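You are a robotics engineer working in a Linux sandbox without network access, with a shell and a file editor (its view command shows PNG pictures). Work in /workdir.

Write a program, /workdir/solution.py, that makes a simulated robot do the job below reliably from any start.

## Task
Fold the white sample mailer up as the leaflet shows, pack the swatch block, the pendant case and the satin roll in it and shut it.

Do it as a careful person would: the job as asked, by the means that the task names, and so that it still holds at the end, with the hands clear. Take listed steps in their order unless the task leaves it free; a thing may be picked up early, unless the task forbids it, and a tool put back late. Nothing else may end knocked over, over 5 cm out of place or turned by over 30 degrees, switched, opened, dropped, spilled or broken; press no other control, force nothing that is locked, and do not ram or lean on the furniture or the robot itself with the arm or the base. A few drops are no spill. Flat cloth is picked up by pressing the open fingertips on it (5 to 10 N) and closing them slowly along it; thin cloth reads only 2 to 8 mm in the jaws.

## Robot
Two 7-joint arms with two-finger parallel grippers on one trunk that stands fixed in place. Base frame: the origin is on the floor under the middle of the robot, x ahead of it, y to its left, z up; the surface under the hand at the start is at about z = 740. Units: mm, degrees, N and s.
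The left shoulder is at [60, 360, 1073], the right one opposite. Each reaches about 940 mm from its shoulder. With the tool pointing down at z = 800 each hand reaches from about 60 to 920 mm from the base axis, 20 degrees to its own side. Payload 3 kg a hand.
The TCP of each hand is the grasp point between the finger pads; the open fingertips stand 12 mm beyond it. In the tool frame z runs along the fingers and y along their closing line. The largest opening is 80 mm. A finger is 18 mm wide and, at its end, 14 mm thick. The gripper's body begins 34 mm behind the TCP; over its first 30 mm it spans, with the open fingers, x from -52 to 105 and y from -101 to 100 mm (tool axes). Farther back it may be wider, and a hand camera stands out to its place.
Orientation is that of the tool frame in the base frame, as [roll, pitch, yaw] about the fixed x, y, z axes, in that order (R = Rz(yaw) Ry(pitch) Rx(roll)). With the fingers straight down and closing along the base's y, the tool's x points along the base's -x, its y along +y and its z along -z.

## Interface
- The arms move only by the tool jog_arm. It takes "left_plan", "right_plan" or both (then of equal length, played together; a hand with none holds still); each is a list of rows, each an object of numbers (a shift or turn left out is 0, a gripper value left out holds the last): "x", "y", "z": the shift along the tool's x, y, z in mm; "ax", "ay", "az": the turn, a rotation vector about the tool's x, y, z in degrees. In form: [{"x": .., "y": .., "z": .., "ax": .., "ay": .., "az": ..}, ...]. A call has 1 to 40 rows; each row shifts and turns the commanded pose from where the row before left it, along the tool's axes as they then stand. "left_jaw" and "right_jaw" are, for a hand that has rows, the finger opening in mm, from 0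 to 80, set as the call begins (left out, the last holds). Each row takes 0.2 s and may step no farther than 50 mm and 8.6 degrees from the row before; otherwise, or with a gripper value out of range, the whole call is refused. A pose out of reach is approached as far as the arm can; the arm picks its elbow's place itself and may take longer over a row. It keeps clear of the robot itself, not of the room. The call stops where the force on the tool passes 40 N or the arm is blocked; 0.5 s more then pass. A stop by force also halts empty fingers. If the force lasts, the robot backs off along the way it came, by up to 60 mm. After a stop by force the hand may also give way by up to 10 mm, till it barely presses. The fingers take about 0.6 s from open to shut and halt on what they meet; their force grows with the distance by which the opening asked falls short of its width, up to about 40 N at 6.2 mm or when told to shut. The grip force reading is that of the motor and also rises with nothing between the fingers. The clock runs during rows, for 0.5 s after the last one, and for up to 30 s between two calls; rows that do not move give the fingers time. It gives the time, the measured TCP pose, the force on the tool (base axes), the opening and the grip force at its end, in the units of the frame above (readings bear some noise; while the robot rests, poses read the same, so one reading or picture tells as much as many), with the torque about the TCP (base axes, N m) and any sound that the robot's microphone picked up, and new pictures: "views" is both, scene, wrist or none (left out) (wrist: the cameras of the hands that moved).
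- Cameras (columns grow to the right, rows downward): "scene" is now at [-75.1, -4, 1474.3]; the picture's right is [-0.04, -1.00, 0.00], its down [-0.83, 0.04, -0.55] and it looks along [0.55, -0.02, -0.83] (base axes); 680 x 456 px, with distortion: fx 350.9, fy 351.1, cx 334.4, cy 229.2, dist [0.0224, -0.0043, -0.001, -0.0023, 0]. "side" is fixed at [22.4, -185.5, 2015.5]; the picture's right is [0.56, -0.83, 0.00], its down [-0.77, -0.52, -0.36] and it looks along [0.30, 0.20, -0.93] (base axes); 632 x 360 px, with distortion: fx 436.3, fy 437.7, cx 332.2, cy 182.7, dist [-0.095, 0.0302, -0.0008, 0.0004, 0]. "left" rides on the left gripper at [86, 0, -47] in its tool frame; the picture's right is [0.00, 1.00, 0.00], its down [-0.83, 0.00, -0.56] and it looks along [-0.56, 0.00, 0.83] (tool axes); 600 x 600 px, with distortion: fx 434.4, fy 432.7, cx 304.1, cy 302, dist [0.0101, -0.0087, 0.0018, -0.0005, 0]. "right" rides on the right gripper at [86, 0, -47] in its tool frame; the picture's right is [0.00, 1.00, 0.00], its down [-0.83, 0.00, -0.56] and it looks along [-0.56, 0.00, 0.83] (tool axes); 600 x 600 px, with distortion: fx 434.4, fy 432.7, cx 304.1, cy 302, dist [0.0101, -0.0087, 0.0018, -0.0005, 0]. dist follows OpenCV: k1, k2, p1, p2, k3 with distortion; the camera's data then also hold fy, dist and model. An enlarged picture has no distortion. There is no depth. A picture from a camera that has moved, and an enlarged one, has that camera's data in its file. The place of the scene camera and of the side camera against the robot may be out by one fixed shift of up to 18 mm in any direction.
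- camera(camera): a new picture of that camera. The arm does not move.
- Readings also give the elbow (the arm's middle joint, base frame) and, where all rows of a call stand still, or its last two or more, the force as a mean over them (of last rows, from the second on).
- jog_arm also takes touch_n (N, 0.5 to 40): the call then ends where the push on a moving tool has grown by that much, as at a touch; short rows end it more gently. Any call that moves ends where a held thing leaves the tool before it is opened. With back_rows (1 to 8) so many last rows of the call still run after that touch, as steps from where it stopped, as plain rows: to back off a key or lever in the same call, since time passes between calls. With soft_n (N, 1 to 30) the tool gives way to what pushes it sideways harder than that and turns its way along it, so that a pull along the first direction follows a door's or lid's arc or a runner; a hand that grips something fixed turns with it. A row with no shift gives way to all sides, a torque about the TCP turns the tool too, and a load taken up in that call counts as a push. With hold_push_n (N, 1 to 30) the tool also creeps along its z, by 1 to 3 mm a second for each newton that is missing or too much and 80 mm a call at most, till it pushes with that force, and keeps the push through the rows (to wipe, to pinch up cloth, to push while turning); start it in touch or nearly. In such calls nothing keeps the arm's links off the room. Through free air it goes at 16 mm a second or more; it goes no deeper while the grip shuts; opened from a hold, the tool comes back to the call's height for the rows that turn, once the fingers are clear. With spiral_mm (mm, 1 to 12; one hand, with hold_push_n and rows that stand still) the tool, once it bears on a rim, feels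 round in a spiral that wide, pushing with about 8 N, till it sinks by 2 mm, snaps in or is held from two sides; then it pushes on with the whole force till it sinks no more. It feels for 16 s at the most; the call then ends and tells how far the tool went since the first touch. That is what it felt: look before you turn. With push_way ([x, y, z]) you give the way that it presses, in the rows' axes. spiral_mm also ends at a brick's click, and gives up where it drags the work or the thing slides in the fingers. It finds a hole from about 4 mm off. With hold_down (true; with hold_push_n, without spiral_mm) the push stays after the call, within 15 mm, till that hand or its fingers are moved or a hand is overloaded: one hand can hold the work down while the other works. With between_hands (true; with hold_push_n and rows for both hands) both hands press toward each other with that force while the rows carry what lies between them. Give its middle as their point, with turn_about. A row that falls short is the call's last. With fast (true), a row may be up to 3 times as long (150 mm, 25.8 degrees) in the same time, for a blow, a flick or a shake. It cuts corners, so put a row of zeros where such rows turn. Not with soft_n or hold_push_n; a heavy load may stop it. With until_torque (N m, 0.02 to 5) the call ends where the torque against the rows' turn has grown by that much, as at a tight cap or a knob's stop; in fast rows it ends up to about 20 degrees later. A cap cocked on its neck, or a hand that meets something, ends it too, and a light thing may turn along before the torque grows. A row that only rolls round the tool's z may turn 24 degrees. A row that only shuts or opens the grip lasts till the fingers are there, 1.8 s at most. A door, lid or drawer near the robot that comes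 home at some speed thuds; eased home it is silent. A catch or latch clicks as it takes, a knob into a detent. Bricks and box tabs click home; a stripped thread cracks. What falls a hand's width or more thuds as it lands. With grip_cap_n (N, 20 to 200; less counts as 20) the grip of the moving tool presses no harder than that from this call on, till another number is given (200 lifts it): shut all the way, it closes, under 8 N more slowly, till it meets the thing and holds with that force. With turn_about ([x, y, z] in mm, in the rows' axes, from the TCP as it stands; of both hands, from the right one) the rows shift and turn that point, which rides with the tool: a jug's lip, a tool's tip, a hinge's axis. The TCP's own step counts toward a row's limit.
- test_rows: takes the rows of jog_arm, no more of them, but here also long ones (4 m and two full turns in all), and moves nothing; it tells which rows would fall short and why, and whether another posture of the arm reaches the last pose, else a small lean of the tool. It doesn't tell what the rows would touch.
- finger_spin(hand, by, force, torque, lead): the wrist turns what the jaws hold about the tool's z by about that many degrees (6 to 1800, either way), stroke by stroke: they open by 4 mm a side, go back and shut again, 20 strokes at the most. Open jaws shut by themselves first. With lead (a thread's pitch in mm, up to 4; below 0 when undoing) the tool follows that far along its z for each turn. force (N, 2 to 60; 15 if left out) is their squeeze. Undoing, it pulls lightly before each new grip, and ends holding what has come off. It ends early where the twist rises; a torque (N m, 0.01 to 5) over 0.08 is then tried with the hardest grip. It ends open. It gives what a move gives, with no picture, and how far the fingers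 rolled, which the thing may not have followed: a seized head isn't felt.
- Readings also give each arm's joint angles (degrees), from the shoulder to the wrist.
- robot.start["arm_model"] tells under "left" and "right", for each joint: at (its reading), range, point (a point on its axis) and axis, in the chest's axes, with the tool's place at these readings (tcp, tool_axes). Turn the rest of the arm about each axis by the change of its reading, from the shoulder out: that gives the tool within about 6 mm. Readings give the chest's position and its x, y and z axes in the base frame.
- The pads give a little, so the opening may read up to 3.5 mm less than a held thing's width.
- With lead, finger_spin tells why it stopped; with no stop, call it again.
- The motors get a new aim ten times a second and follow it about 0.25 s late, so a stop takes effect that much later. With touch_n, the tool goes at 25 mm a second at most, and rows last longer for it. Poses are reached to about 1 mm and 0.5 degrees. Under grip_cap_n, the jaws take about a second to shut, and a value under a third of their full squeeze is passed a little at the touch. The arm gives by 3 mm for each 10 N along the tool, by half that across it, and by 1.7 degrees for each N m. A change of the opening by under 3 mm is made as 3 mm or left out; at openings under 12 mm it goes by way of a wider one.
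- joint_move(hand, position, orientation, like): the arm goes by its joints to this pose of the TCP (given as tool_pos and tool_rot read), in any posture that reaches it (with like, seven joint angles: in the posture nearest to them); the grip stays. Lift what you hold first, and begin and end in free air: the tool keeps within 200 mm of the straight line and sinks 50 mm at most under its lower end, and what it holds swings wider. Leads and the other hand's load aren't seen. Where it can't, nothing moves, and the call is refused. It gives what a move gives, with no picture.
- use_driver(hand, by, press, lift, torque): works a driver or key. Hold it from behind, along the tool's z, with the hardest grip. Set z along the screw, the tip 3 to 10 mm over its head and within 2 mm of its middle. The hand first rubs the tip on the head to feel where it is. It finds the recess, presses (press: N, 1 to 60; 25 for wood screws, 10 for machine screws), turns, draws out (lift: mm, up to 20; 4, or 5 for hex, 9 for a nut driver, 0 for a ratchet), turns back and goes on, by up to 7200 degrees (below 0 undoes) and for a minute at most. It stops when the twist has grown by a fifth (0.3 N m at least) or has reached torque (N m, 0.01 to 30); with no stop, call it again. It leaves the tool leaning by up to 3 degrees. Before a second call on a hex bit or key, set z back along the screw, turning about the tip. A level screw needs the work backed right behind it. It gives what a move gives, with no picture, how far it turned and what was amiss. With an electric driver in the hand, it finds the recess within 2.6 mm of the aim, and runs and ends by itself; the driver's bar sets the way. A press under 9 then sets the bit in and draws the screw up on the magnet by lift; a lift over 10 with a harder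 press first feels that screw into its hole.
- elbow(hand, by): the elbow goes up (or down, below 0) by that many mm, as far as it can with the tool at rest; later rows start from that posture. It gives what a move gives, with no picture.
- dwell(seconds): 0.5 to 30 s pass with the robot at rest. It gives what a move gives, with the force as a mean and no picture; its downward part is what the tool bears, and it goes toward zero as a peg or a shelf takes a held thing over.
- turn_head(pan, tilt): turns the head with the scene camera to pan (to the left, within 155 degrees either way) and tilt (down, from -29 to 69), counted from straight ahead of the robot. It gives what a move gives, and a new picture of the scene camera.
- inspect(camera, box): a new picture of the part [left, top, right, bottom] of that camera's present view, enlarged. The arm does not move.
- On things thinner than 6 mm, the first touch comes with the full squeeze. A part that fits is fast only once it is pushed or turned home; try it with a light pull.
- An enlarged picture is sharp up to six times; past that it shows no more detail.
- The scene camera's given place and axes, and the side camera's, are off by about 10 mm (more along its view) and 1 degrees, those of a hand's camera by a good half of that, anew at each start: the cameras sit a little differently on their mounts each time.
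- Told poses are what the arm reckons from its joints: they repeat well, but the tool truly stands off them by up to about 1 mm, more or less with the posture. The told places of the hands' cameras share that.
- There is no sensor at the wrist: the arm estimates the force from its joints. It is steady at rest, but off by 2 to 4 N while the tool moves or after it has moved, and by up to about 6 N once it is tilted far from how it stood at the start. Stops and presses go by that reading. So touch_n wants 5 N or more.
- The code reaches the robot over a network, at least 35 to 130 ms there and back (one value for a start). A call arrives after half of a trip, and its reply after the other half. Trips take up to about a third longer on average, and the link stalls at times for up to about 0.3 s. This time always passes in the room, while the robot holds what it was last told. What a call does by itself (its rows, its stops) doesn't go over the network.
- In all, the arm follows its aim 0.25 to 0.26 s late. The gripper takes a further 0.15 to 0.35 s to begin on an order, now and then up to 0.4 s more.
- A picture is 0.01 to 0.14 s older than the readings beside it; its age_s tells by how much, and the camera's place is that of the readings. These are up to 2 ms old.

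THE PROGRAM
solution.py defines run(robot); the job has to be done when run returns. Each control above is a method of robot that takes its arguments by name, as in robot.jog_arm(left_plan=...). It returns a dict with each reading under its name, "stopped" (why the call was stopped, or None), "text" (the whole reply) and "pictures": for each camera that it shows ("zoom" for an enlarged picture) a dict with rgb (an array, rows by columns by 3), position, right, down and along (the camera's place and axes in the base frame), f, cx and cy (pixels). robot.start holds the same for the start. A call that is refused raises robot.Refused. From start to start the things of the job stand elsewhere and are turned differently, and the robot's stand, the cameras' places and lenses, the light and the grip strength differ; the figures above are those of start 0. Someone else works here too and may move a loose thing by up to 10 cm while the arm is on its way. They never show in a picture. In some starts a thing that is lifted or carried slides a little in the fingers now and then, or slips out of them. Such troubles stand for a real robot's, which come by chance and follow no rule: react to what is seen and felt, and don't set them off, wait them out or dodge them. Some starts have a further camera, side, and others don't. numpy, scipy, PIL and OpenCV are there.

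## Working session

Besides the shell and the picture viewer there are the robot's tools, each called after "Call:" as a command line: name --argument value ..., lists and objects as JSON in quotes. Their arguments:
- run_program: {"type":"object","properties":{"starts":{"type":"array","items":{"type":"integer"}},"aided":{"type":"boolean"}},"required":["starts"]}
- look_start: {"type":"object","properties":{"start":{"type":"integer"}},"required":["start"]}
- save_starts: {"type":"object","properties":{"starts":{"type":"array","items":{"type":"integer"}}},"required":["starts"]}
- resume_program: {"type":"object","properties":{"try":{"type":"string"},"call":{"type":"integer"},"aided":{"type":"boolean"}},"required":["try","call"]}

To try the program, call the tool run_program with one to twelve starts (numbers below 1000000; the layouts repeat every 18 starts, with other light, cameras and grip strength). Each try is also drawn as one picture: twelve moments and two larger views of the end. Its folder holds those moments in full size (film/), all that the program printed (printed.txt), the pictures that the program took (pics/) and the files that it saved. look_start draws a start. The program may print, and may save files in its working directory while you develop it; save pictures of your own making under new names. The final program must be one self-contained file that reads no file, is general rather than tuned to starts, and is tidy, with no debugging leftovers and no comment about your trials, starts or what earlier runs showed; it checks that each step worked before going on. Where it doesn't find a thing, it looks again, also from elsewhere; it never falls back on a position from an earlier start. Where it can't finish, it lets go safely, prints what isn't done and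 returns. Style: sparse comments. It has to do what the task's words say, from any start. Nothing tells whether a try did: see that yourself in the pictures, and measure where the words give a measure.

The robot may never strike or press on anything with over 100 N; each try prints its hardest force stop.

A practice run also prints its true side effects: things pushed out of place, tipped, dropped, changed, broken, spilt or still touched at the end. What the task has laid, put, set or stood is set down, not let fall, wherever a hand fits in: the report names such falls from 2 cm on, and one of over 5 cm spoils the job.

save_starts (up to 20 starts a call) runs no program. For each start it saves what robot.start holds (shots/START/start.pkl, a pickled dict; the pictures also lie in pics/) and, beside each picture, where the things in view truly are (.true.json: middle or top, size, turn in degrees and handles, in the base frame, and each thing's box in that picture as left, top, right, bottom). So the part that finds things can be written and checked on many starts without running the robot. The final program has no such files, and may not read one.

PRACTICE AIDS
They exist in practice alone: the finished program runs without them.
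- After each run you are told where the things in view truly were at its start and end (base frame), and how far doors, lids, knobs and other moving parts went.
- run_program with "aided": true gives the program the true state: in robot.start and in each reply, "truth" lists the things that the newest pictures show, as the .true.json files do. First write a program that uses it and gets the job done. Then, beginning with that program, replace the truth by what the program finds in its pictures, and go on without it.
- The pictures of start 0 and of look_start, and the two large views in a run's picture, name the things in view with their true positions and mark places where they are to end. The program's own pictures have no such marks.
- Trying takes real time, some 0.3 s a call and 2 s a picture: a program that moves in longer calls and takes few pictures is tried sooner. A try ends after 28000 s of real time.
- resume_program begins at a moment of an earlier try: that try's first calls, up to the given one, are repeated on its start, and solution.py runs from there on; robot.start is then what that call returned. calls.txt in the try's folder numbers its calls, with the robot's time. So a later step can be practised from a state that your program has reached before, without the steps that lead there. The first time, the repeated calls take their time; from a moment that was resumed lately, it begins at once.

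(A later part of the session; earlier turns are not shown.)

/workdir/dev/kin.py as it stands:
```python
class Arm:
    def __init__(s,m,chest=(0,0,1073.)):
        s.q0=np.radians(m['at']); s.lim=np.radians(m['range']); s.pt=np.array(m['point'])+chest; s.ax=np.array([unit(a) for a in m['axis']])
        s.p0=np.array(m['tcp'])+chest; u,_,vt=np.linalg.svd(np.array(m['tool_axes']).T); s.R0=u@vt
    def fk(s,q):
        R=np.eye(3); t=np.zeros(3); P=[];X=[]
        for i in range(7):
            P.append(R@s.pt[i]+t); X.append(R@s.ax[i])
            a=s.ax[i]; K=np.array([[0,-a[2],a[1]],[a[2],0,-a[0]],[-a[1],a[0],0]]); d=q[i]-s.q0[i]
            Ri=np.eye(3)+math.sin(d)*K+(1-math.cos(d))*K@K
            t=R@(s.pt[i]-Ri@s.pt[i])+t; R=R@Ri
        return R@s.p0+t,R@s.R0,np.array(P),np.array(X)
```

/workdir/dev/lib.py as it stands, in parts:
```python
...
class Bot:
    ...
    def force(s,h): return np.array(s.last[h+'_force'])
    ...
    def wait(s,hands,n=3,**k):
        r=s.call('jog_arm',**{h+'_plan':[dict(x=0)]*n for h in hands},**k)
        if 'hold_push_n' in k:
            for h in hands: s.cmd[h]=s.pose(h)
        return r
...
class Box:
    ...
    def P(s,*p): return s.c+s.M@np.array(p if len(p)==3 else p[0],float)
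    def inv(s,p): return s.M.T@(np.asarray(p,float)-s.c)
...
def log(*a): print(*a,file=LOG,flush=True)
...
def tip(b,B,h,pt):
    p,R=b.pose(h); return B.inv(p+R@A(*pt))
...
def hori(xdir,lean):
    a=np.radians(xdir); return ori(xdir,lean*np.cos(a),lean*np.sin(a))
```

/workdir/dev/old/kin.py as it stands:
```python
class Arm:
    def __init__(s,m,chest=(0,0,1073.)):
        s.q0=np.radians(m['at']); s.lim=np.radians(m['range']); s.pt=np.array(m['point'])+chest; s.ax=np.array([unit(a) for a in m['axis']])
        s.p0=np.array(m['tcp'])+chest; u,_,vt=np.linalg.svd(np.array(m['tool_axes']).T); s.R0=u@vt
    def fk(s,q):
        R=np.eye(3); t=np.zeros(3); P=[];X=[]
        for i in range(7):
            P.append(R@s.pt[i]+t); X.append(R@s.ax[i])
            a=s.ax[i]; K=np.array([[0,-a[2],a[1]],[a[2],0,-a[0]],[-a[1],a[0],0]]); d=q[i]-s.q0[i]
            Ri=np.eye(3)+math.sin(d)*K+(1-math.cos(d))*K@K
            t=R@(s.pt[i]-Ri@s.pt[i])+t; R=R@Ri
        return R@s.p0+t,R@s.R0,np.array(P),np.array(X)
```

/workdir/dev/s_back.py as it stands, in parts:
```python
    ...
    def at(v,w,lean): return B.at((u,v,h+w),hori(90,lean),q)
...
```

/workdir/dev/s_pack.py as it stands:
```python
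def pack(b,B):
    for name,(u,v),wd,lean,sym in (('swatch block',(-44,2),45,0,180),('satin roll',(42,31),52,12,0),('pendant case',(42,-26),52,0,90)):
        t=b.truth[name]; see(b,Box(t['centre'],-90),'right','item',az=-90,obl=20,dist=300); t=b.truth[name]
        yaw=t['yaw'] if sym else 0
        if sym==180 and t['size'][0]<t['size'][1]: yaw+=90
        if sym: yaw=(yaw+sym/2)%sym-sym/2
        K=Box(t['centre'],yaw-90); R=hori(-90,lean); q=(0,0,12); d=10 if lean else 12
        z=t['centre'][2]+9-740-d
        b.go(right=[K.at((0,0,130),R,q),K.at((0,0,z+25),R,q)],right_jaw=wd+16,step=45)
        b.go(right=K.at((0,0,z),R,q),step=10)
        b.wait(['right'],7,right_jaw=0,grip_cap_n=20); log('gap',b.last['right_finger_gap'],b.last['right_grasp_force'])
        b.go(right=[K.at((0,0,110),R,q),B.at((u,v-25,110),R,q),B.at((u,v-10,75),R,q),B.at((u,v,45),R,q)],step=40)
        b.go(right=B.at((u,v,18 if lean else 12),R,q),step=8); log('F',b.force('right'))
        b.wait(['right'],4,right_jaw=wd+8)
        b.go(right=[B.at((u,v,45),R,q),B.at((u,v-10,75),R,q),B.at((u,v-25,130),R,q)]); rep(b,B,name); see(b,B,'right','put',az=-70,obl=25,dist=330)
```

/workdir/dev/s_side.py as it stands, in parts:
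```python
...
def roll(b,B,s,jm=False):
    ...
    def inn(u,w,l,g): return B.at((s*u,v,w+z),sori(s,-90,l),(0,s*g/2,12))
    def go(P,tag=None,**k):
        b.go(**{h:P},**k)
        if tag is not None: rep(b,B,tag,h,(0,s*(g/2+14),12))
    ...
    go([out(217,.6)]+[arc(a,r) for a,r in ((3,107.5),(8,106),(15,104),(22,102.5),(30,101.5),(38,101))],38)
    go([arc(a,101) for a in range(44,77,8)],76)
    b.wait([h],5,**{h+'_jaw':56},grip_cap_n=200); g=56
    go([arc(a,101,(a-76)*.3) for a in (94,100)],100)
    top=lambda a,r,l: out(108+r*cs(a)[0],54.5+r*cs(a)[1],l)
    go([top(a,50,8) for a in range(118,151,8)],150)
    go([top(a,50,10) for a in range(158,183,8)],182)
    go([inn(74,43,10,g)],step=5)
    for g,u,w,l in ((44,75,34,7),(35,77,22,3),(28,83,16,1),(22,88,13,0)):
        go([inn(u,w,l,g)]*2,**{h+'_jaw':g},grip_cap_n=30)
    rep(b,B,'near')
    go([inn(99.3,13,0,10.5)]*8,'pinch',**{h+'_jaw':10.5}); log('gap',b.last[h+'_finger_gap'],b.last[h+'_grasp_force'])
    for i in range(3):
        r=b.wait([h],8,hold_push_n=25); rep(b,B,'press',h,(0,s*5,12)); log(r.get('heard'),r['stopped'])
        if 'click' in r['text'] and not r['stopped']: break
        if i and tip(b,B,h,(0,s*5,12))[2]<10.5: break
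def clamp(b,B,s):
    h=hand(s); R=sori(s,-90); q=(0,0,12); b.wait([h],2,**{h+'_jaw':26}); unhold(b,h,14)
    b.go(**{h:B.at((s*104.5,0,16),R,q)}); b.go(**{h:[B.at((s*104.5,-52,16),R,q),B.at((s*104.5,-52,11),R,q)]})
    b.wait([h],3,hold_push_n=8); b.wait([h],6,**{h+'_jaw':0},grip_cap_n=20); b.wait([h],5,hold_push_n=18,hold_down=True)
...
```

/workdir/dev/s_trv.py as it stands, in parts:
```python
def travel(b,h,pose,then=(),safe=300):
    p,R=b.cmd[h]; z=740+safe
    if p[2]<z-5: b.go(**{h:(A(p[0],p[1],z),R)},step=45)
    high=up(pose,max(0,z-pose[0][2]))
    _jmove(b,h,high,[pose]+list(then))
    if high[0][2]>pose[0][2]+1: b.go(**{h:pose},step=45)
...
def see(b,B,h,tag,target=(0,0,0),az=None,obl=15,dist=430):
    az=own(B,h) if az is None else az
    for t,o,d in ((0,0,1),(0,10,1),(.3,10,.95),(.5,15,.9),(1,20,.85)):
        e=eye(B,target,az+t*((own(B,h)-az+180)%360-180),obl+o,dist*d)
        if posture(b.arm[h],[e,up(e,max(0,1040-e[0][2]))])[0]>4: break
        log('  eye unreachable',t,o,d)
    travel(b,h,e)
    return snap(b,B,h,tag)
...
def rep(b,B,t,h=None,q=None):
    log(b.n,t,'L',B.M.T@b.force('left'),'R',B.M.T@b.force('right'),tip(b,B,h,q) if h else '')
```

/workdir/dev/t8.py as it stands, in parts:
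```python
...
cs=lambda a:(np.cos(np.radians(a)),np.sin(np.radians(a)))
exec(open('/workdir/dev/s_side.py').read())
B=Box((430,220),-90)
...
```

Call:
resume_program --try "073_start11" --call 204 --aided true

```text
start 11: the program ran to its end; ended at 390 s after 14 calls; force stops 0; side effects: sample mailer left front ear is still touched; sample mailer left back ear is still touched; sample mailer right side is still touched; sample mailer lid is still touched; sample mailer right roll is still touched; picture: runs/074_start11/film.png
truly, at the start (base frame, mm): white sample mailer middle [411.0, 187.0, 741.0], turned -75.0 degrees; swatch block middle [536.0, -131.0, 758.0], turned -83.0 degrees; white sample mailer inside top [415.0, 188.0, 743.0], turned -75.0 degrees; pendant case middle [451.0, -137.0, 758.0], turned -90.0 degrees; satin roll middle [366.0, -144.0, 758.0], turned -86.0 degrees; white sample mailer back wall middle [506.0, 212.0, 741.0], turned to -0.0 degrees (shut 90.0, open 0.0); white sample mailer lid middle [599.0, 236.0, 741.0], turned to 0.0 degrees (shut 90.0, open 0.0); white sample mailer left back ear middle [470.0, 344.0, 741.0], turned to 0.0 degrees (shut 90.0, open 0.0); white sample mailer left outer wall middle [377.0, 318.0, 741.0], turned to 0.0 degrees (shut 90.0, open 0.0); white sample mailer right back ear middle [539.0, 79.0, 741.0], turned to 0.0 degrees (shut 90.0, open 0.0); white sample mailer right outer wall middle [445.0, 57.0, 741.0], turned to 0.0 degrees (shut 90.0, open 0.0); white sample mailer front wall middle [316.0, 163.0, 741.0], turned to 0.0 degrees (shut 90.0, open 0.0); sample board middle [451.0, -137.0, 744.0], turned -86.0 degrees; white sample mailer left wall top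 middle [369.0, 347.0, 741.0], turned to 0.0 degrees (shut 90.0, open 0.0); white sample mailer left lid wing middle [573.0, 350.0, 741.0], turned to 0.0 degrees (shut 90.0, open 0.0); white sample mailer right lid wing middle [631.0, 124.0, 741.0], turned to 0.0 degrees (shut 90.0, open 0.0)
truly, at the end (base frame, mm): white sample mailer middle [460.0, 221.0, 741.0], turned -90.0 degrees; swatch block middle [536.0, -131.0, 758.0], turned -83.0 degrees; white sample mailer inside top [464.0, 221.0, 743.0], turned -90.0 degrees; pendant case middle [451.0, -137.0, 758.0], turned -90.0 degrees; satin roll middle [366.0, -144.0, 758.0], turned -86.0 degrees; white sample mailer right inner wall middle [460.0, 120.0, 768.0], turned to 88.0 degrees (shut 90.0, open 0.0); white sample mailer right outer wall middle [460.0, 113.0, 768.0], turned to 90.5 degrees (shut 90.0, open 0.0); white sample mailer right wall top middle [460.0, 117.0, 794.0], turned to 92.1 degrees (shut 90.0, open 0.0); white sample mailer right front ear middle [420.0, 116.0, 767.0], turned to 90.0 degrees (shut 90.0, open 0.0); white sample mailer left front ear middle [421.0, 319.0, 767.0], turned to 102.8 degrees (shut 90.0, open 0.0); white sample mailer left back ear middle [501.0, 317.0, 766.0], turned to 105.6 degrees (shut 90.0, open 0.0); white sample mailer left outer wall middle [461.0, 356.0, 742.0], turned to 0.5 degrees (shut 90.0, open 0.0); white sample mailer left wall top middle [461.0, 386.0, 742.0], turned to -0.0 degrees (shut 90.0, open 0.0); white sample mailer left inner wall middle [461.0, 415.0, 742.0], turned to -0.0 degrees (shut 90.0, open 0.0); white sample mailer front wall middle [389.0, 221.0, 768.0], turned to 89.7 degrees (shut 90.0, open 0.0); white sample mailer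 back wall middle [532.0, 221.0, 768.0], turned to 90.7 degrees (shut 90.0, open 0.0)
truly, parts that move: white sample mailer back wall turns from 90 (shut) to 0 (open) degrees: -0 at the start, -0 to 90.7 on the way, 90.7 at the end; white sample mailer lid turns from 90 (shut) to 0 (open) degrees: 0 at the start, 0 to 0 on the way, 0 at the end; white sample mailer left back ear turns from 90 (shut) to 0 (open) degrees: 0 at the start, 0 to 105.7 on the way, 105.6 at the end; white sample mailer left outer wall turns from 90 (shut) to 0 (open) degrees: 0 at the start, 0 to 0.5 on the way, 0.5 at the end; white sample mailer right back ear turns from 90 (shut) to 0 (open) degrees: 0 at the start, 0 to 90 on the way, 90 at the end; white sample mailer right outer wall turns from 90 (shut) to 0 (open) degrees: 0 at the start, 0 to 90.5 on the way, 90.5 at the end; white sample mailer front wall turns from 90 (shut) to 0 (open) degrees: 0 at the start, 0 to 89.7 on the way, 89.7 at the end; white sample mailer left wall top turns from 90 (shut) to 0 (open) degrees: 0 at the start, 0 to 0 on the way, -0 at the end
```

```bash
cd /workdir; dev/lg 1 | sed 's/right //g; s/ wall//g'
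```

```text
== runs/074_start11 218 390.4 s camera
0 inner=107.6 outer=89.8 top=70.0 [ 6.7 -6.2 25.1] [104.9   0.7  11.7] 11.0 6.8 [0. 0. 1.] 0
(12, 6) inner=107.3 outer=90.0 top=72.9 [ 3.5 -1.7 10.7] [105.7   0.8  11.8] 9.1 18.8 [0. 0. 1.] 0
None None
(22, 6) inner=100.4 outer=90.2 top=80.1 [ 6.9 -3.4 22.9] [105.6   0.7  10.8] 9.1 19.5 [0. 0. 1.] 0
click, click None
(30, 6) inner=99.6 outer=90.3 top=80.9 [ 9.  -4.7 30. ] [105.5   0.8  10.6] 9.4 19.3 [0. 0. 1.] 0
None None
(25, 10) inner=88.4 outer=90.5 top=90.8 [ 6.4 -4.3 25.7] [104.8   1.    9.5] 10.8 1.8 [0. 0. 1.] 0
None None
(25, 6) inner=88.4 outer=89.8 top=92.1 [ 6.6 -4.  24.3] [105.4   1.    9.6] 9.1 25.0 [0. 0. 1.] 0
None None
(25, 10) inner=88.0 outer=90.5 top=92.1 [ 6.4 -3.  23.5] [104.8   1.1   9.5] 10.6 1.9 [0. 0. 1.] 0
None None
```

```bash
cd /workdir/dev; python3 - <<'E'
s=open('s_side.py').read()
a=s.index("    for g,u,w,l in ((44,75,34,7)"); z=s.index("def clamp(")
s=s[:a]+'''    for g,u,w,l in ((44,75,34,7),(35,77,22,3),(28,83,16,1),(22,87.8,17,0),(18,91.8,18.5,0),(14,95.8,19.5,0)):
        go([inn(u,w,l,g)]*3,**{h+'_jaw':g})
    go([inn(100,19.5,0,9.5)]*4,'pinch',**{h+'_jaw':6}); log('gap',b.last[h+'_finger_gap'],b.last[h+'_grasp_force'])
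    for i in range(3):
        for n,j in ((22,6),(25,10.5)):
            r=b.wait([h],8,hold_push_n=n,**{h+'_jaw':j}); rep(b,B,'press',h,(0,0,12)); log('SOUND',r.get('heard'),r['stopped'])
        if tip(b,B,h,(0,0,12))[2]-z<10.4: break
'''+s[z:]
open('s_side.py','w').write(s)
open('s_pack.py','w').write('''def pack(b,B):
    for name,(u,v),wd,lean,sym in (('swatch block',(-44,2),45,0,180),('pendant case',(42,-26),52,0,90),('satin roll',(42,31),52,12,0)):
        t=b.truth[name]; see(b,Box(t['centre'],-90),'right','item',az=-90,obl=20,dist=300); t=b.truth[name]
        yaw=t['yaw'] if sym else 0
        if sym==180 and t['size'][0]<t['size'][1]: yaw+=90
        if sym: yaw=(yaw+sym/2)%sym-sym/2
        K=Box(t['centre'],yaw-90); R=hori(-90,lean); q=(0,0,12); d=10 if lean else 12
        z=t['centre'][2]+9-740-d
        travel(b,'right',K.at((0,0,130),R,q),[B.at((u,v,20),R,q)])
        b.go(right=K.at((0,0,z+25),R,q),right_jaw=wd+16,step=45)
        b.go(right=K.at((0,0,z),R,q),step=10)
        b.wait(['right'],7,right_jaw=0,grip_cap_n=20); log('gap',b.last['right_finger_gap'],b.last['right_grasp_force'])
        via=B.P(max(270,B.inv(K.c)[0]),-45,0)
        b.go(right=[K.at((0,0,85),R,q),Box(via,K.yaw).at((0,0,85),R,q),Box(via,B.yaw).at((0,0,85),R,q),B.at((u,min(v,-10)-10,85),R,q),B.at((u,v-5,70),R,q),B.at((u,v,45),R,q)],step=40)
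        b.go(right=B.at((u,v,18 if lean else 12),R,q),step=8); log('F',b.force('right'))
        b.wait(['right'],4,right_jaw=wd+8)
        b.go(right=[B.at((u,v,45),R,q),B.at((u,v-10,75),R,q),B.at((u,min(v,0)-25,130),R,q)]); rep(b,B,name); see(b,B,'right','put',az=-70,obl=25,dist=330)
''')
E
./mk.sh s_front.py s_back.py s_side.py s_pack.py s_lid.py s_trv.py s_all.py; cd ..; ls runs/070_start11/pics/ | grep png | tail -11 | tr '\n' ' '; python3 dev/mon.py 400 $(ls runs/070_start11/pics/*.png | tail -10 | head -6)
```

```text
203_scene.png 244_left.png 281_left.png 285_right.png 297_right.png 301_right.png 313_right.png 317_right.png 329_right.png 333_left.png 350_scene.png 
```

View /workdir/pics/a.png

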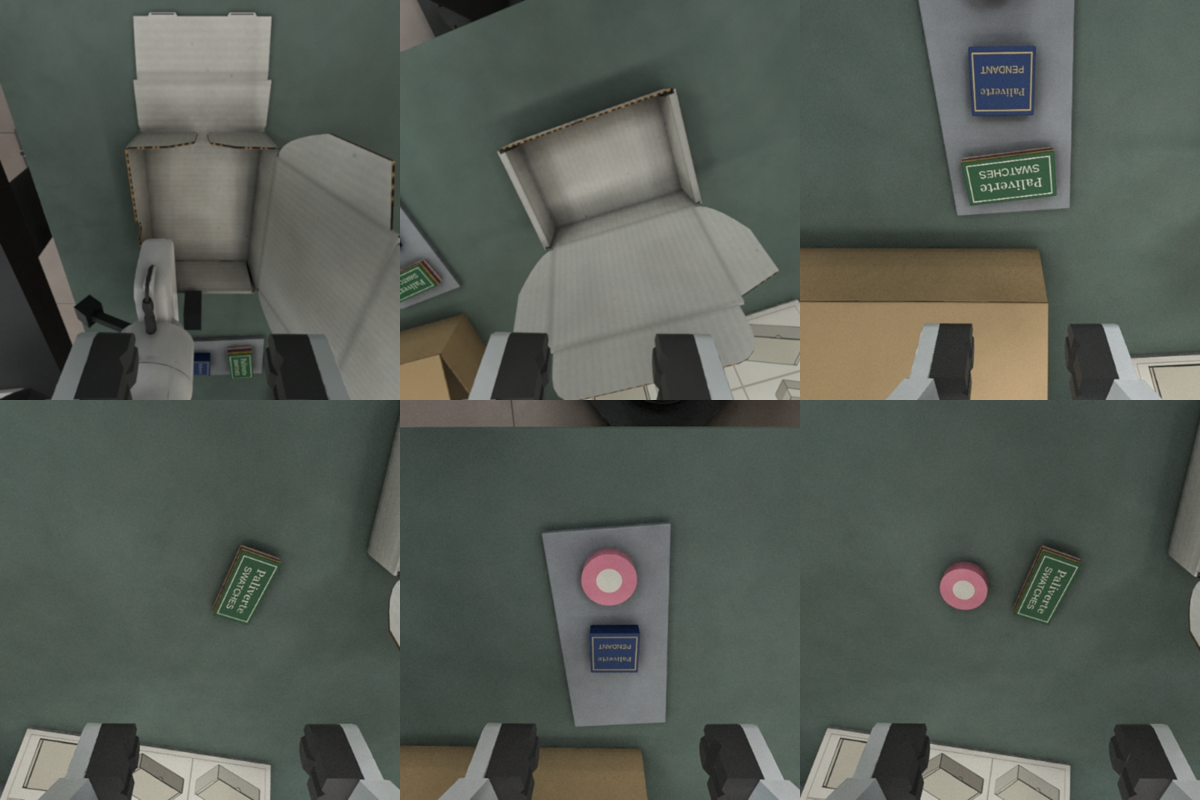

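Call:
run_program --starts '[17,2,15]' --aided true

```text
start 17: the program ran to its end; ended at 449 s after 250 calls; force stops 0; side effects: sm swatches is still touched; picture: runs/075_start17/film.png
truly, at the start (base frame, mm): white sample mailer middle [546.0, 253.0, 741.0], turned -38.0 degrees; swatch block middle [504.0, -56.0, 758.0], turned -5.0 degrees; white sample mailer inside top [548.0, 256.0, 743.0], turned -38.0 degrees; pendant case middle [492.0, -140.0, 758.0], turned -12.0 degrees; satin roll middle [479.0, -225.0, 758.0], turned -8.0 degrees; white sample mailer back wall middle [607.0, 330.0, 741.0], turned to -0.0 degrees (shut 90.0, open 0.0); sample board middle [492.0, -140.0, 744.0], turned -8.0 degrees; white sample mailer lid middle [666.0, 406.0, 741.0], turned to 0.0 degrees (shut 90.0, open 0.0); white sample mailer left back ear middle [498.0, 414.0, 741.0], turned to 0.0 degrees (shut 90.0, open 0.0); white sample mailer left lid wing middle [577.0, 480.0, 741.0], turned to 0.0 degrees (shut 90.0, open 0.0); white sample mailer left outer wall middle [440.0, 336.0, 741.0], turned to 0.0 degrees (shut 90.0, open 0.0); mailing box lid middle [864.0, -320.0, 900.0], turned to 25.6 degrees (shut 0.0, open 125.0); white sample mailer left wall top middle [416.0, 355.0, 741.0], turned to 0.0 degrees (shut 90.0, open 0.0); white sample mailer tuck flap middle [724.0, 478.0, 741.0], turned to 0.0 degrees (shut 90.0, open 0.0); white sample mailer right lid wing middle [760.0, 336.0, 741.0], turned to 0.0 degrees (shut 90.0, open 0.0); white sample mailer left inner wall middle [393.0, 373.0, 741.0], turned to 0.0 degrees (shut 90.0, open 0.0)
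truly, at the end (base frame, mm): white sample mailer middle [554.0, 295.0, 741.0], turned -91.0 degrees; swatch block middle [531.0, 295.0, 828.0], turned -1.0 degrees; white sample mailer inside top [558.0, 295.0, 743.0], turned -91.0 degrees; pendant case middle [492.0, -140.0, 758.0], turned -12.0 degrees; satin roll middle [479.0, -225.0, 758.0], turned -8.0 degrees; white sample mailer front wall middle [483.0, 296.0, 768.0], turned to 90.5 degrees (shut 90.0, open 0.0); white sample mailer right wall top middle [552.0, 190.0, 795.0], turned to 90.5 degrees (shut 90.0, open 0.0); white sample mailer left wall top middle [556.0, 400.0, 794.0], turned to 91.1 degrees (shut 90.0, open 0.0); white sample mailer back wall middle [626.0, 294.0, 768.0], turned to 89.2 degrees (shut 90.0, open 0.0); white sample mailer lid middle [650.0, 293.0, 860.0], turned to -19.4 degrees (shut 90.0, open 0.0); white sample mailer right inner wall middle [552.0, 194.0, 768.0], turned to 88.8 degrees (shut 90.0, open 0.0); white sample mailer left inner wall middle [555.0, 396.0, 768.0], turned to 88.1 degrees (shut 90.0, open 0.0); white sample mailer right front ear middle [513.0, 191.0, 767.0], turned to 89.6 degrees (shut 90.0, open 0.0); white sample mailer left front ear middle [516.0, 401.0, 767.0], turned to 89.6 degrees (shut 90.0, open 0.0); white sample mailer right outer wall middle [552.0, 186.0, 768.0], turned to 89.5 degrees (shut 90.0, open 0.0); white sample mailer left outer wall middle [556.0, 404.0, 768.0], turned to 89.5 degrees (shut 90.0, open 0.0)
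truly, parts that move: white sample mailer back wall turns from 90 (shut) to 0 (open) degrees: -0 at the start, -0 to 133.3 on the way, 89.2 at the end; white sample mailer lid turns from 90 (shut) to 0 (open) degrees: 0 at the start, -37.1 to 23.5 on the way, -19.4 at the end; white sample mailer left back ear turns from 90 (shut) to 0 (open) degrees: 0 at the start, -0.7 to 171 on the way, 89.6 at the end; white sample mailer left lid wing turns from 90 (shut) to 0 (open) degrees: 0 at the start, -0.2 to 0.1 on the way, -0.2 at the end; white sample mailer left outer wall turns from 90 (shut) to 0 (open) degrees: 0 at the start, 0 to 90.5 on the way, 89.5 at the end; mailing box lid turns from 0 (shut) to 125 (open) degrees: 25.6 at the start, 25.6 to 25.6 on the way, 25.6 at the end; white sample mailer left wall top turns from 90 (shut) to 0 (open) degrees: 0 at the start, 0 to 99.5 on the way, 91.1 at the end; white sample mailer tuck flap turns from 90 (shut) to 0 (open) degrees: 0 at the start, -1.3 to 4.5 on the way, -1 at the end

start 2: the program crashed; ended at 31 s after 20 calls; force stops 0; side effects: sample mailer is still touched; picture: runs/075_start2/film.png
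truly, at the start (base frame, mm): white sample mailer middle [439.0, 222.0, 741.0], turned -123.0 degrees; swatch block middle [436.0, -219.0, 758.0], turned -139.0 degrees; white sample mailer inside top [442.0, 220.0, 743.0], turned -123.0 degrees; pendant case middle [384.0, -152.0, 758.0], turned -146.0 degrees; satin roll middle [332.0, -85.0, 758.0], turned -142.0 degrees; mailing box lid middle [744.0, -187.0, 900.0], turned to 25.8 degrees (shut 0.0, open 125.0); white sample mailer left back ear middle [594.0, 285.0, 741.0], turned to 0.0 degrees (shut 90.0, open 0.0); white sample mailer left outer wall middle [511.0, 336.0, 741.0], turned to 0.0 degrees (shut 90.0, open 0.0); white sample mailer left wall top middle [528.0, 361.0, 741.0], turned to 0.0 degrees (shut 90.0, open 0.0); white sample mailer left inner wall middle [543.0, 386.0, 741.0], turned to 0.0 degrees (shut 90.0, open 0.0); white sample mailer back wall middle [521.0, 169.0, 741.0], turned to -0.0 degrees (shut 90.0, open 0.0); white sample mailer left lid wing middle [668.0, 214.0, 741.0], turned to 0.0 degrees (shut 90.0, open 0.0); mailing box middle [741.0, -187.0, 781.0], turned -83.0 degrees; white sample mailer left front ear middle [431.0, 390.0, 741.0], turned to -0.0 degrees (shut 90.0, open 0.0); white sample mailer lid middle [602.0, 117.0, 741.0], turned to 0.0 degrees (shut 90.0, open 0.0); white sample mailer front wall middle [356.0, 275.0, 741.0], turned to 0.0 degrees (shut 90.0, open 0.0)
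truly, at the end (base frame, mm): white sample mailer middle [439.0, 222.0, 741.0], turned -123.0 degrees; swatch block middle [436.0, -219.0, 758.0], turned -139.0 degrees; white sample mailer inside top [442.0, 220.0, 743.0], turned -123.0 degrees; pendant case middle [384.0, -152.0, 758.0], turned -146.0 degrees; satin roll middle [332.0, -85.0, 758.0], turned -142.0 degrees; white sample mailer back wall middle [521.0, 169.0, 741.0], turned to 0.0 degrees (shut 90.0, open 0.0); white sample mailer left outer wall middle [511.0, 336.0, 741.0], turned to 0.0 degrees (shut 90.0, open 0.0); white sample mailer front wall middle [356.0, 275.0, 741.0], turned to 0.0 degrees (shut 90.0, open 0.0); white sample mailer left back ear middle [594.0, 285.0, 741.0], turned to 0.0 degrees (shut 90.0, open 0.0); white sample mailer left wall top middle [528.0, 361.0, 742.0], turned to -0.0 degrees (shut 90.0, open 0.0); white sample mailer left front ear middle [431.0, 390.0, 741.0], turned to 0.0 degrees (shut 90.0, open 0.0); white sample mailer right outer wall middle [366.0, 108.0, 741.0], turned to 0.0 degrees (shut 90.0, open 0.0); white sample mailer left inner wall middle [543.0, 386.0, 742.0], turned to -0.0 degrees (shut 90.0, open 0.0); white sample mailer lid middle [602.0, 117.0, 742.0], turned to -0.0 degrees (shut 90.0, open 0.0); white sample mailer right back ear middle [446.0, 55.0, 741.0], turned to 0.0 degrees (shut 90.0, open 0.0); white sample mailer right wall top middle [350.0, 83.0, 742.0], turned to -0.0 degrees (shut 90.0, open 0.0)
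truly, parts that move: mailing box lid turns from 0 (shut) to 125 (open) degrees: 25.8 at the start, 25.8 to 25.8 on the way, 25.8 at the end; white sample mailer left back ear turns from 90 (shut) to 0 (open) degrees: 0 at the start, 0 to 0 on the way, 0 at the end; white sample mailer left outer wall turns from 90 (shut) to 0 (open) degrees: 0 at the start, 0 to 0 on the way, 0 at the end; white sample mailer left wall top turns from 90 (shut) to 0 (open) degrees: 0 at the start, 0 to 0 on the way, -0 at the end; white sample mailer left inner wall turns from 90 (shut) to 0 (open) degrees: 0 at the start, 0 to 0 on the way, -0 at the end; white sample mailer back wall turns from 90 (shut) to 0 (open) degrees: -0 at the start, -0 to -0 on the way, 0 at the end; white sample mailer left lid wing turns from 90 (shut) to 0 (open) degrees: 0 at the start, 0 to 0 on the way, 0 at the end; white sample mailer left front ear turns from 90 (shut) to 0 (open) degrees: -0 at the start, -0 to -0 on the way, 0 at the end
Traceback (most recent call last):
  File "solution.py", line 490, in run
    try: main(robot)
         ~~~~^^^^^^^
  File "solution.py", line 464, in main
    front(b,B)
    ~~~~~^^^^^
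  File "solution.py", line 191, in front
    jmove(b,'right',B.at((u+60,-150,150),R,q),[B.at((u,-130,0),R,q),B.at((u,-30,10),R,q)])
    ~~~~~^^^^^^^^^^^^^^^^^^^^^^^^^^^^^^^^^^^^^^^^^^^^^^^^^^^^^^^^^^^^^^^^^^^^^^^^^^^^^^^^^
  File "solution.py", line 427, in travel
    _jmove(b,h,high,[pose]+list(then))
    ~~~~~~^^^^^^^^^^^^^^^^^^^^^^^^^^^^
  File "solution.py", line 146, in jmove
    r=b.call('joint_move',hand=h,position=[float(x) for x in pose[0]],orientation=[float(x) for x in Rot.from_matrix(pose[1]).as_euler('xyz',degrees=True)],like=[float(x) for x in np.degrees(q)])
  File "solution.py", line 30, in call
    return s.note(getattr(s.r,name)(**k))
                  ~~~~~~~~~~~~~~~~~^^^^^
Refused: it found no way there; nothing moved

start 15: the program crashed; ended at 438 s after 240 calls; force stops 0; side effects: none; picture: runs/075_start15/film.png
truly, at the start (base frame, mm): white sample mailer middle [325.0, 29.0, 741.0], turned -87.0 degrees; swatch block middle [280.0, -282.0, 758.0], turned 98.0 degrees; white sample mailer inside top [329.0, 29.0, 743.0], turned -87.0 degrees; pendant case middle [364.0, -275.0, 758.0], turned 91.0 degrees; satin roll middle [449.0, -268.0, 758.0], turned 95.0 degrees; white sample mailer lid middle [519.0, 39.0, 741.0], turned to 0.0 degrees (shut 90.0, open 0.0); white sample mailer tuck flap middle [612.0, 44.0, 741.0], turned to 0.0 degrees (shut 90.0, open 0.0); white sample mailer right lid wing middle [529.0, -77.0, 741.0], turned to 0.0 degrees (shut 90.0, open 0.0); white sample mailer back wall middle [423.0, 34.0, 741.0], turned to -0.0 degrees (shut 90.0, open 0.0); white sample mailer left lid wing middle [516.0, 156.0, 741.0], turned to 0.0 degrees (shut 90.0, open 0.0); sample board middle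 [364.0, -275.0, 744.0], turned 95.0 degrees; leaflet middle [788.0, 179.0, 873.0], turned -88.0 degrees; white sample mailer right back ear middle [429.0, -103.0, 741.0], turned to 0.0 degrees (shut 90.0, open 0.0); white sample mailer left back ear middle [414.0, 171.0, 741.0], turned to 0.0 degrees (shut 90.0, open 0.0); white sample mailer right inner wall middle [336.0, -165.0, 741.0], turned to 0.0 degrees (shut 90.0, open 0.0); white sample mailer right outer wall middle [332.0, -106.0, 741.0], turned to 0.0 degrees (shut 90.0, open 0.0)
truly, at the end (base frame, mm): white sample mailer middle [430.0, 201.0, 741.0], turned -90.0 degrees; swatch block middle [280.0, -282.0, 758.0], turned 98.0 degrees; white sample mailer inside top [434.0, 201.0, 743.0], turned -90.0 degrees; pendant case middle [364.0, -275.0, 758.0], turned 91.0 degrees; satin roll middle [449.0, -268.0, 758.0], turned 95.0 degrees; white sample mailer left lid wing middle [522.0, 318.0, 865.0], turned to 0.1 degrees (shut 90.0, open 0.0); sample board middle [364.0, -275.0, 744.0], turned 95.0 degrees; white sample mailer left wall top middle [430.0, 306.0, 794.0], turned to 90.9 degrees (shut 90.0, open 0.0); white sample mailer left outer wall middle [429.0, 310.0, 768.0], turned to 89.5 degrees (shut 90.0, open 0.0); white sample mailer left front ear middle [390.0, 306.0, 767.0], turned to 89.6 degrees (shut 90.0, open 0.0); white sample mailer left inner wall middle [430.0, 303.0, 768.0], turned to 88.4 degrees (shut 90.0, open 0.0); white sample mailer tuck flap middle [551.0, 201.0, 950.0], turned to -6.2 degrees (shut 90.0, open 0.0); white sample mailer left back ear middle [469.0, 306.0, 767.0], turned to 89.6 degrees (shut 90.0, open 0.0); orange t-shirt middle [520.0, 818.0, 776.0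], its own corners (two of the hem, then the upper outer ends) [[525.0, 739.0, 745.0], [517.0, 811.0, 745.0], [619.0, 868.0, 745.0], [444.0, 763.0, 745.0]], the middle of its top edge [543.0, 902.0, 749.0], 20% lying open; garment tub middle [530.0, 815.0, 782.0], turned 0.0 degrees
truly, parts that move: white sample mailer lid turns from 90 (shut) to 0 (open) degrees: 0 at the start, -34.8 to 22.5 on the way, -15.7 at the end; white sample mailer tuck flap turns from 90 (shut) to 0 (open) degrees: 0 at the start, -6.4 to 4.1 on the way, -6.2 at the end; white sample mailer right lid wing turns from 90 (shut) to 0 (open) degrees: 0 at the start, 0 to 1.4 on the way, 1.2 at the end; white sample mailer back wall turns from 90 (shut) to 0 (open) degrees: -0 at the start, -0 to 132.9 on the way, 89.2 at the end; white sample mailer left lid wing turns from 90 (shut) to 0 (open) degrees: 0 at the start, 0 to 0.2 on the way, 0.1 at the end; white sample mailer right back ear turns from 90 (shut) to 0 (open) degrees: 0 at the start, -1.2 to 170.4 on the way, 89.6 at the end; white sample mailer left back ear turns from 90 (shut) to 0 (open) degrees: 0 at the start, -1.2 to 170.7 on the way, 89.6 at the end; white sample mailer right inner wall turns from 90 (shut) to 0 (open) degrees: 0 at the start, 0 to 108.8 on the way, 87.3 at the end
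Traceback (most recent call last):
  File "solution.py", line 490, in run
    try: main(robot)
         ~~~~^^^^^^^
  File "solution.py", line 483, in main
    pack(b,B); park(b,'right')
    ~~~~^^^^^
  File "solution.py", line 347, in pack
    t=b.truth[name]; see(b,Box(t['centre'],-90),'right','item',az=-90,obl=20,dist=300); t=b.truth[name]
                     ~~~^^^^^^^^^^^^^^^^^^^^^^^^^^^^^^^^^^^^^^^^^^^^^^^^^^^^^^^^^^^^^^
  File "solution.py", line 447, in see
    travel(b,h,e)
    ~~~~~~^^^^^^^
  File "solution.py", line 427, in travel
    _jmove(b,h,high,[pose]+list(then))
    ~~~~~~^^^^^^^^^^^^^^^^^^^^^^^^^^^^
  File "solution.py", line 146, in jmove
    r=b.call('joint_move',hand=h,position=[float(x) for x in pose[0]],orientation=[float(x) for x in Rot.from_matrix(pose[1]).as_euler('xyz',degrees=True)],like=[float(x) for x in np.degrees(q)])
  File "solution.py", line 30, in call
    return s.note(getattr(s.r,name)(**k))
                  ~~~~~~~~~~~~~~~~~^^^^^
Refused: it found no way there; nothing moved
```

```bash
cd /workdir; dev/lg 3 'SEE|HALT|stopped|SHORT|jmove|click|eye' | grep -v 'SEE cal\|SEE item'
```

```text
== runs/075_start15 239 437.5 s joint_move
  jmove right margin 1 None [55.0, -45.9, 13.5, 162.6, 11.8, 63.4, -33.9]
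38 SEE front | F=76 | m [-0.9 21.1] 3 0
52 SEE carried | F=76 | m [-1.7 -1.5] 0 0
86 SEE back | B=65 F=76 lid=-4 tuck=-6 | m [ 0.3 -1. ] 0 0
100 SEE carried | B=59 F=76 lid=-4 tuck=-6 | m [ 1. -1.] 0 0
110 SEE braced | B=59 F=76 lid=-4 tuck=-6 | m [0. 0.] 0 0
127 SEE lears | B=56 F=70 lid=-4 | m [0. 0.] 0 0
146 SEE double | B=90 F=89 Lbe=103 Lfe=102 lid=-33 tuck=-6 | m [0. 0.] 0 0
163 SEE rears | B=90 F=90 Lbe=105 Lfe=104 lid=-35 | m [0. 1.] 0 0
SOUND click, click None
202 SEE rside | B=87 F=90 lid=-16 tuck=-6 | m [-2.  0.] 0 0
SOUND click, click None
238 SEE sides | B=89 F=90 lid=-16 tuck=-6 | m [0. 0.] 0 0
  eye unreachable 0 0 1
  eye unreachable 0 10 1
  eye unreachable 0.3 10 0.95
  eye unreachable 0.5 15 0.9
  eye unreachable 1 20 0.85
== runs/075_start17 250 449.0 s camera
  eye unreachable 0 0 1
  eye unreachable 0 10 1
38 SEE front | F=77 | m [-0.9 15.8] 2 0
52 SEE carried | F=77 | m [-0.7 -1.2] 0 0
86 SEE back | B=67 F=76 | m [ 0.3 -1. ] 0 0
100 SEE carried | B=60 F=77 | m [ 1. -1.] 0 0
110 SEE braced | B=60 F=77 | m [0. 0.] 0 0
127 SEE lears | B=57 F=70 | m [0. 0.] 0 0
146 SEE double | B=90 F=90 Lbe=102 Lfe=101 lid=-35 | m [ 1. -0.] 0 0
163 SEE rears | B=91 F=91 Lbe=104 Lfe=102 lid=-37 | m [0. 1.] -1 0
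SOUND click, click None
202 SEE rside | B=89 F=91 lid=-20 | m [-3.1  2.9] 0 0
SOUND click, click None
238 SEE sides | B=89 F=90 lid=-19 | m [0. 0.] 0 0
  jmove right margin -61 None [29.4, 0.4, 5.0, 122.7, 0.2, 57.1, 39.2]
  SHORT right 65.1 ['time: 448.9', 'right hand out of reach, approached as far as the arm can: row 13 (row 13: the arm is stretched; short by 5.0 mm and 0.0 degrees)']
HALT B=89 F=90 lid=-19 [554.0, 295.0, 741.0] -91.0
== runs/075_start2 19 31.1 s jog_arm
```

```bash
cd /workdir; ls; ls dev; wc -l dev/*.py solution.py; cat dev/mk.sh; cat dev/lg
```

```text
__pycache__
dev
pics
runs
shots
solution.py
start0
e1.py
e10.py
e11.py
e12.py
e13.py
e14.py
e15.py
e16.py
e17.py
e18.py
e19.py
e2.py
e20.py
e21.py
e22.py
e23.py
e24.py
e25.py
e26.py
e27.py
e28.py
e29.py
e3.py
e30.py
e4.py
e5.py
e6.py
e7.py
e8.py
e9.py
geo.py
kin.py
lg
lib.py
mk.sh
model.py
mon.py
mv.py
old
s_all.py
s_back.py
s_front.py
s_lid.py
s_pack.py
s_side.py
s_trv.py
t1.py
t2.py
t3.py
t4.py
t5.py
t6.py
t7.py
t8.py
t9.py
viz.py
    16 dev/e1.py
    24 dev/e10.py
     3 dev/e11.py
    13 dev/e12.py
    13 dev/e13.py
     3 dev/e14.py
     5 dev/e15.py
     3 dev/e16.py
     2 dev/e17.py
     2 dev/e18.py
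     2 dev/e19.py
    18 dev/e2.py
     6 dev/e20.py
     7 dev/e21.py
     4 dev/e22.py
     2 dev/e23.py
    11 dev/e24.py
    10 dev/e25.py
    25 dev/e26.py
    14 dev/e27.py
    12 dev/e28.py
    15 dev/e29.py
    28 dev/e3.py
     8 dev/e30.py
    24 dev/e4.py
    19 dev/e5.py
    28 dev/e6.py
    12 dev/e7.py
    29 dev/e8.py
    26 dev/e9.py
   135 dev/geo.py
    12 dev/kin.py
   106 dev/lib.py
     1 dev/model.py
     7 dev/mon.py
    64 dev/mv.py
    32 dev/s_all.py
    29 dev/s_back.py
    34 dev/s_front.py
    61 dev/s_lid.py
    17 dev/s_pack.py
    98 dev/s_side.py
    34 dev/s_trv.py
    13 dev/t1.py
    11 dev/t2.py
    30 dev/t3.py
     7 dev/t4.py
    10 dev/t5.py
     8 dev/t6.py
     9 dev/t7.py
    12 dev/t8.py
    13 dev/t9.py
    14 dev/viz.py
   491 solution.py
  1632 total
#!/bin/bash
cd /workdir/dev; cat lib.py kin.py model.py mv.py "$@" | sed 's/^def run(robot)/def main(robot)/' > ../solution.py
cat >> ../solution.py <<'F'
def run(robot):
    try: main(robot)
    except Halt: pass
F
python3 -m py_compile ../solution.py
#!/bin/bash
cd /workdir; for d in $(ls -d runs/* | tail -${1:-1}); do echo == $d $(tail -1 $d/calls.txt); grep -E "${2:-.}" $d/log.txt | sed -E 's/[LR](be|fe|i|o|t)=(8[6-9]|9[0-3]) //g'; done
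```

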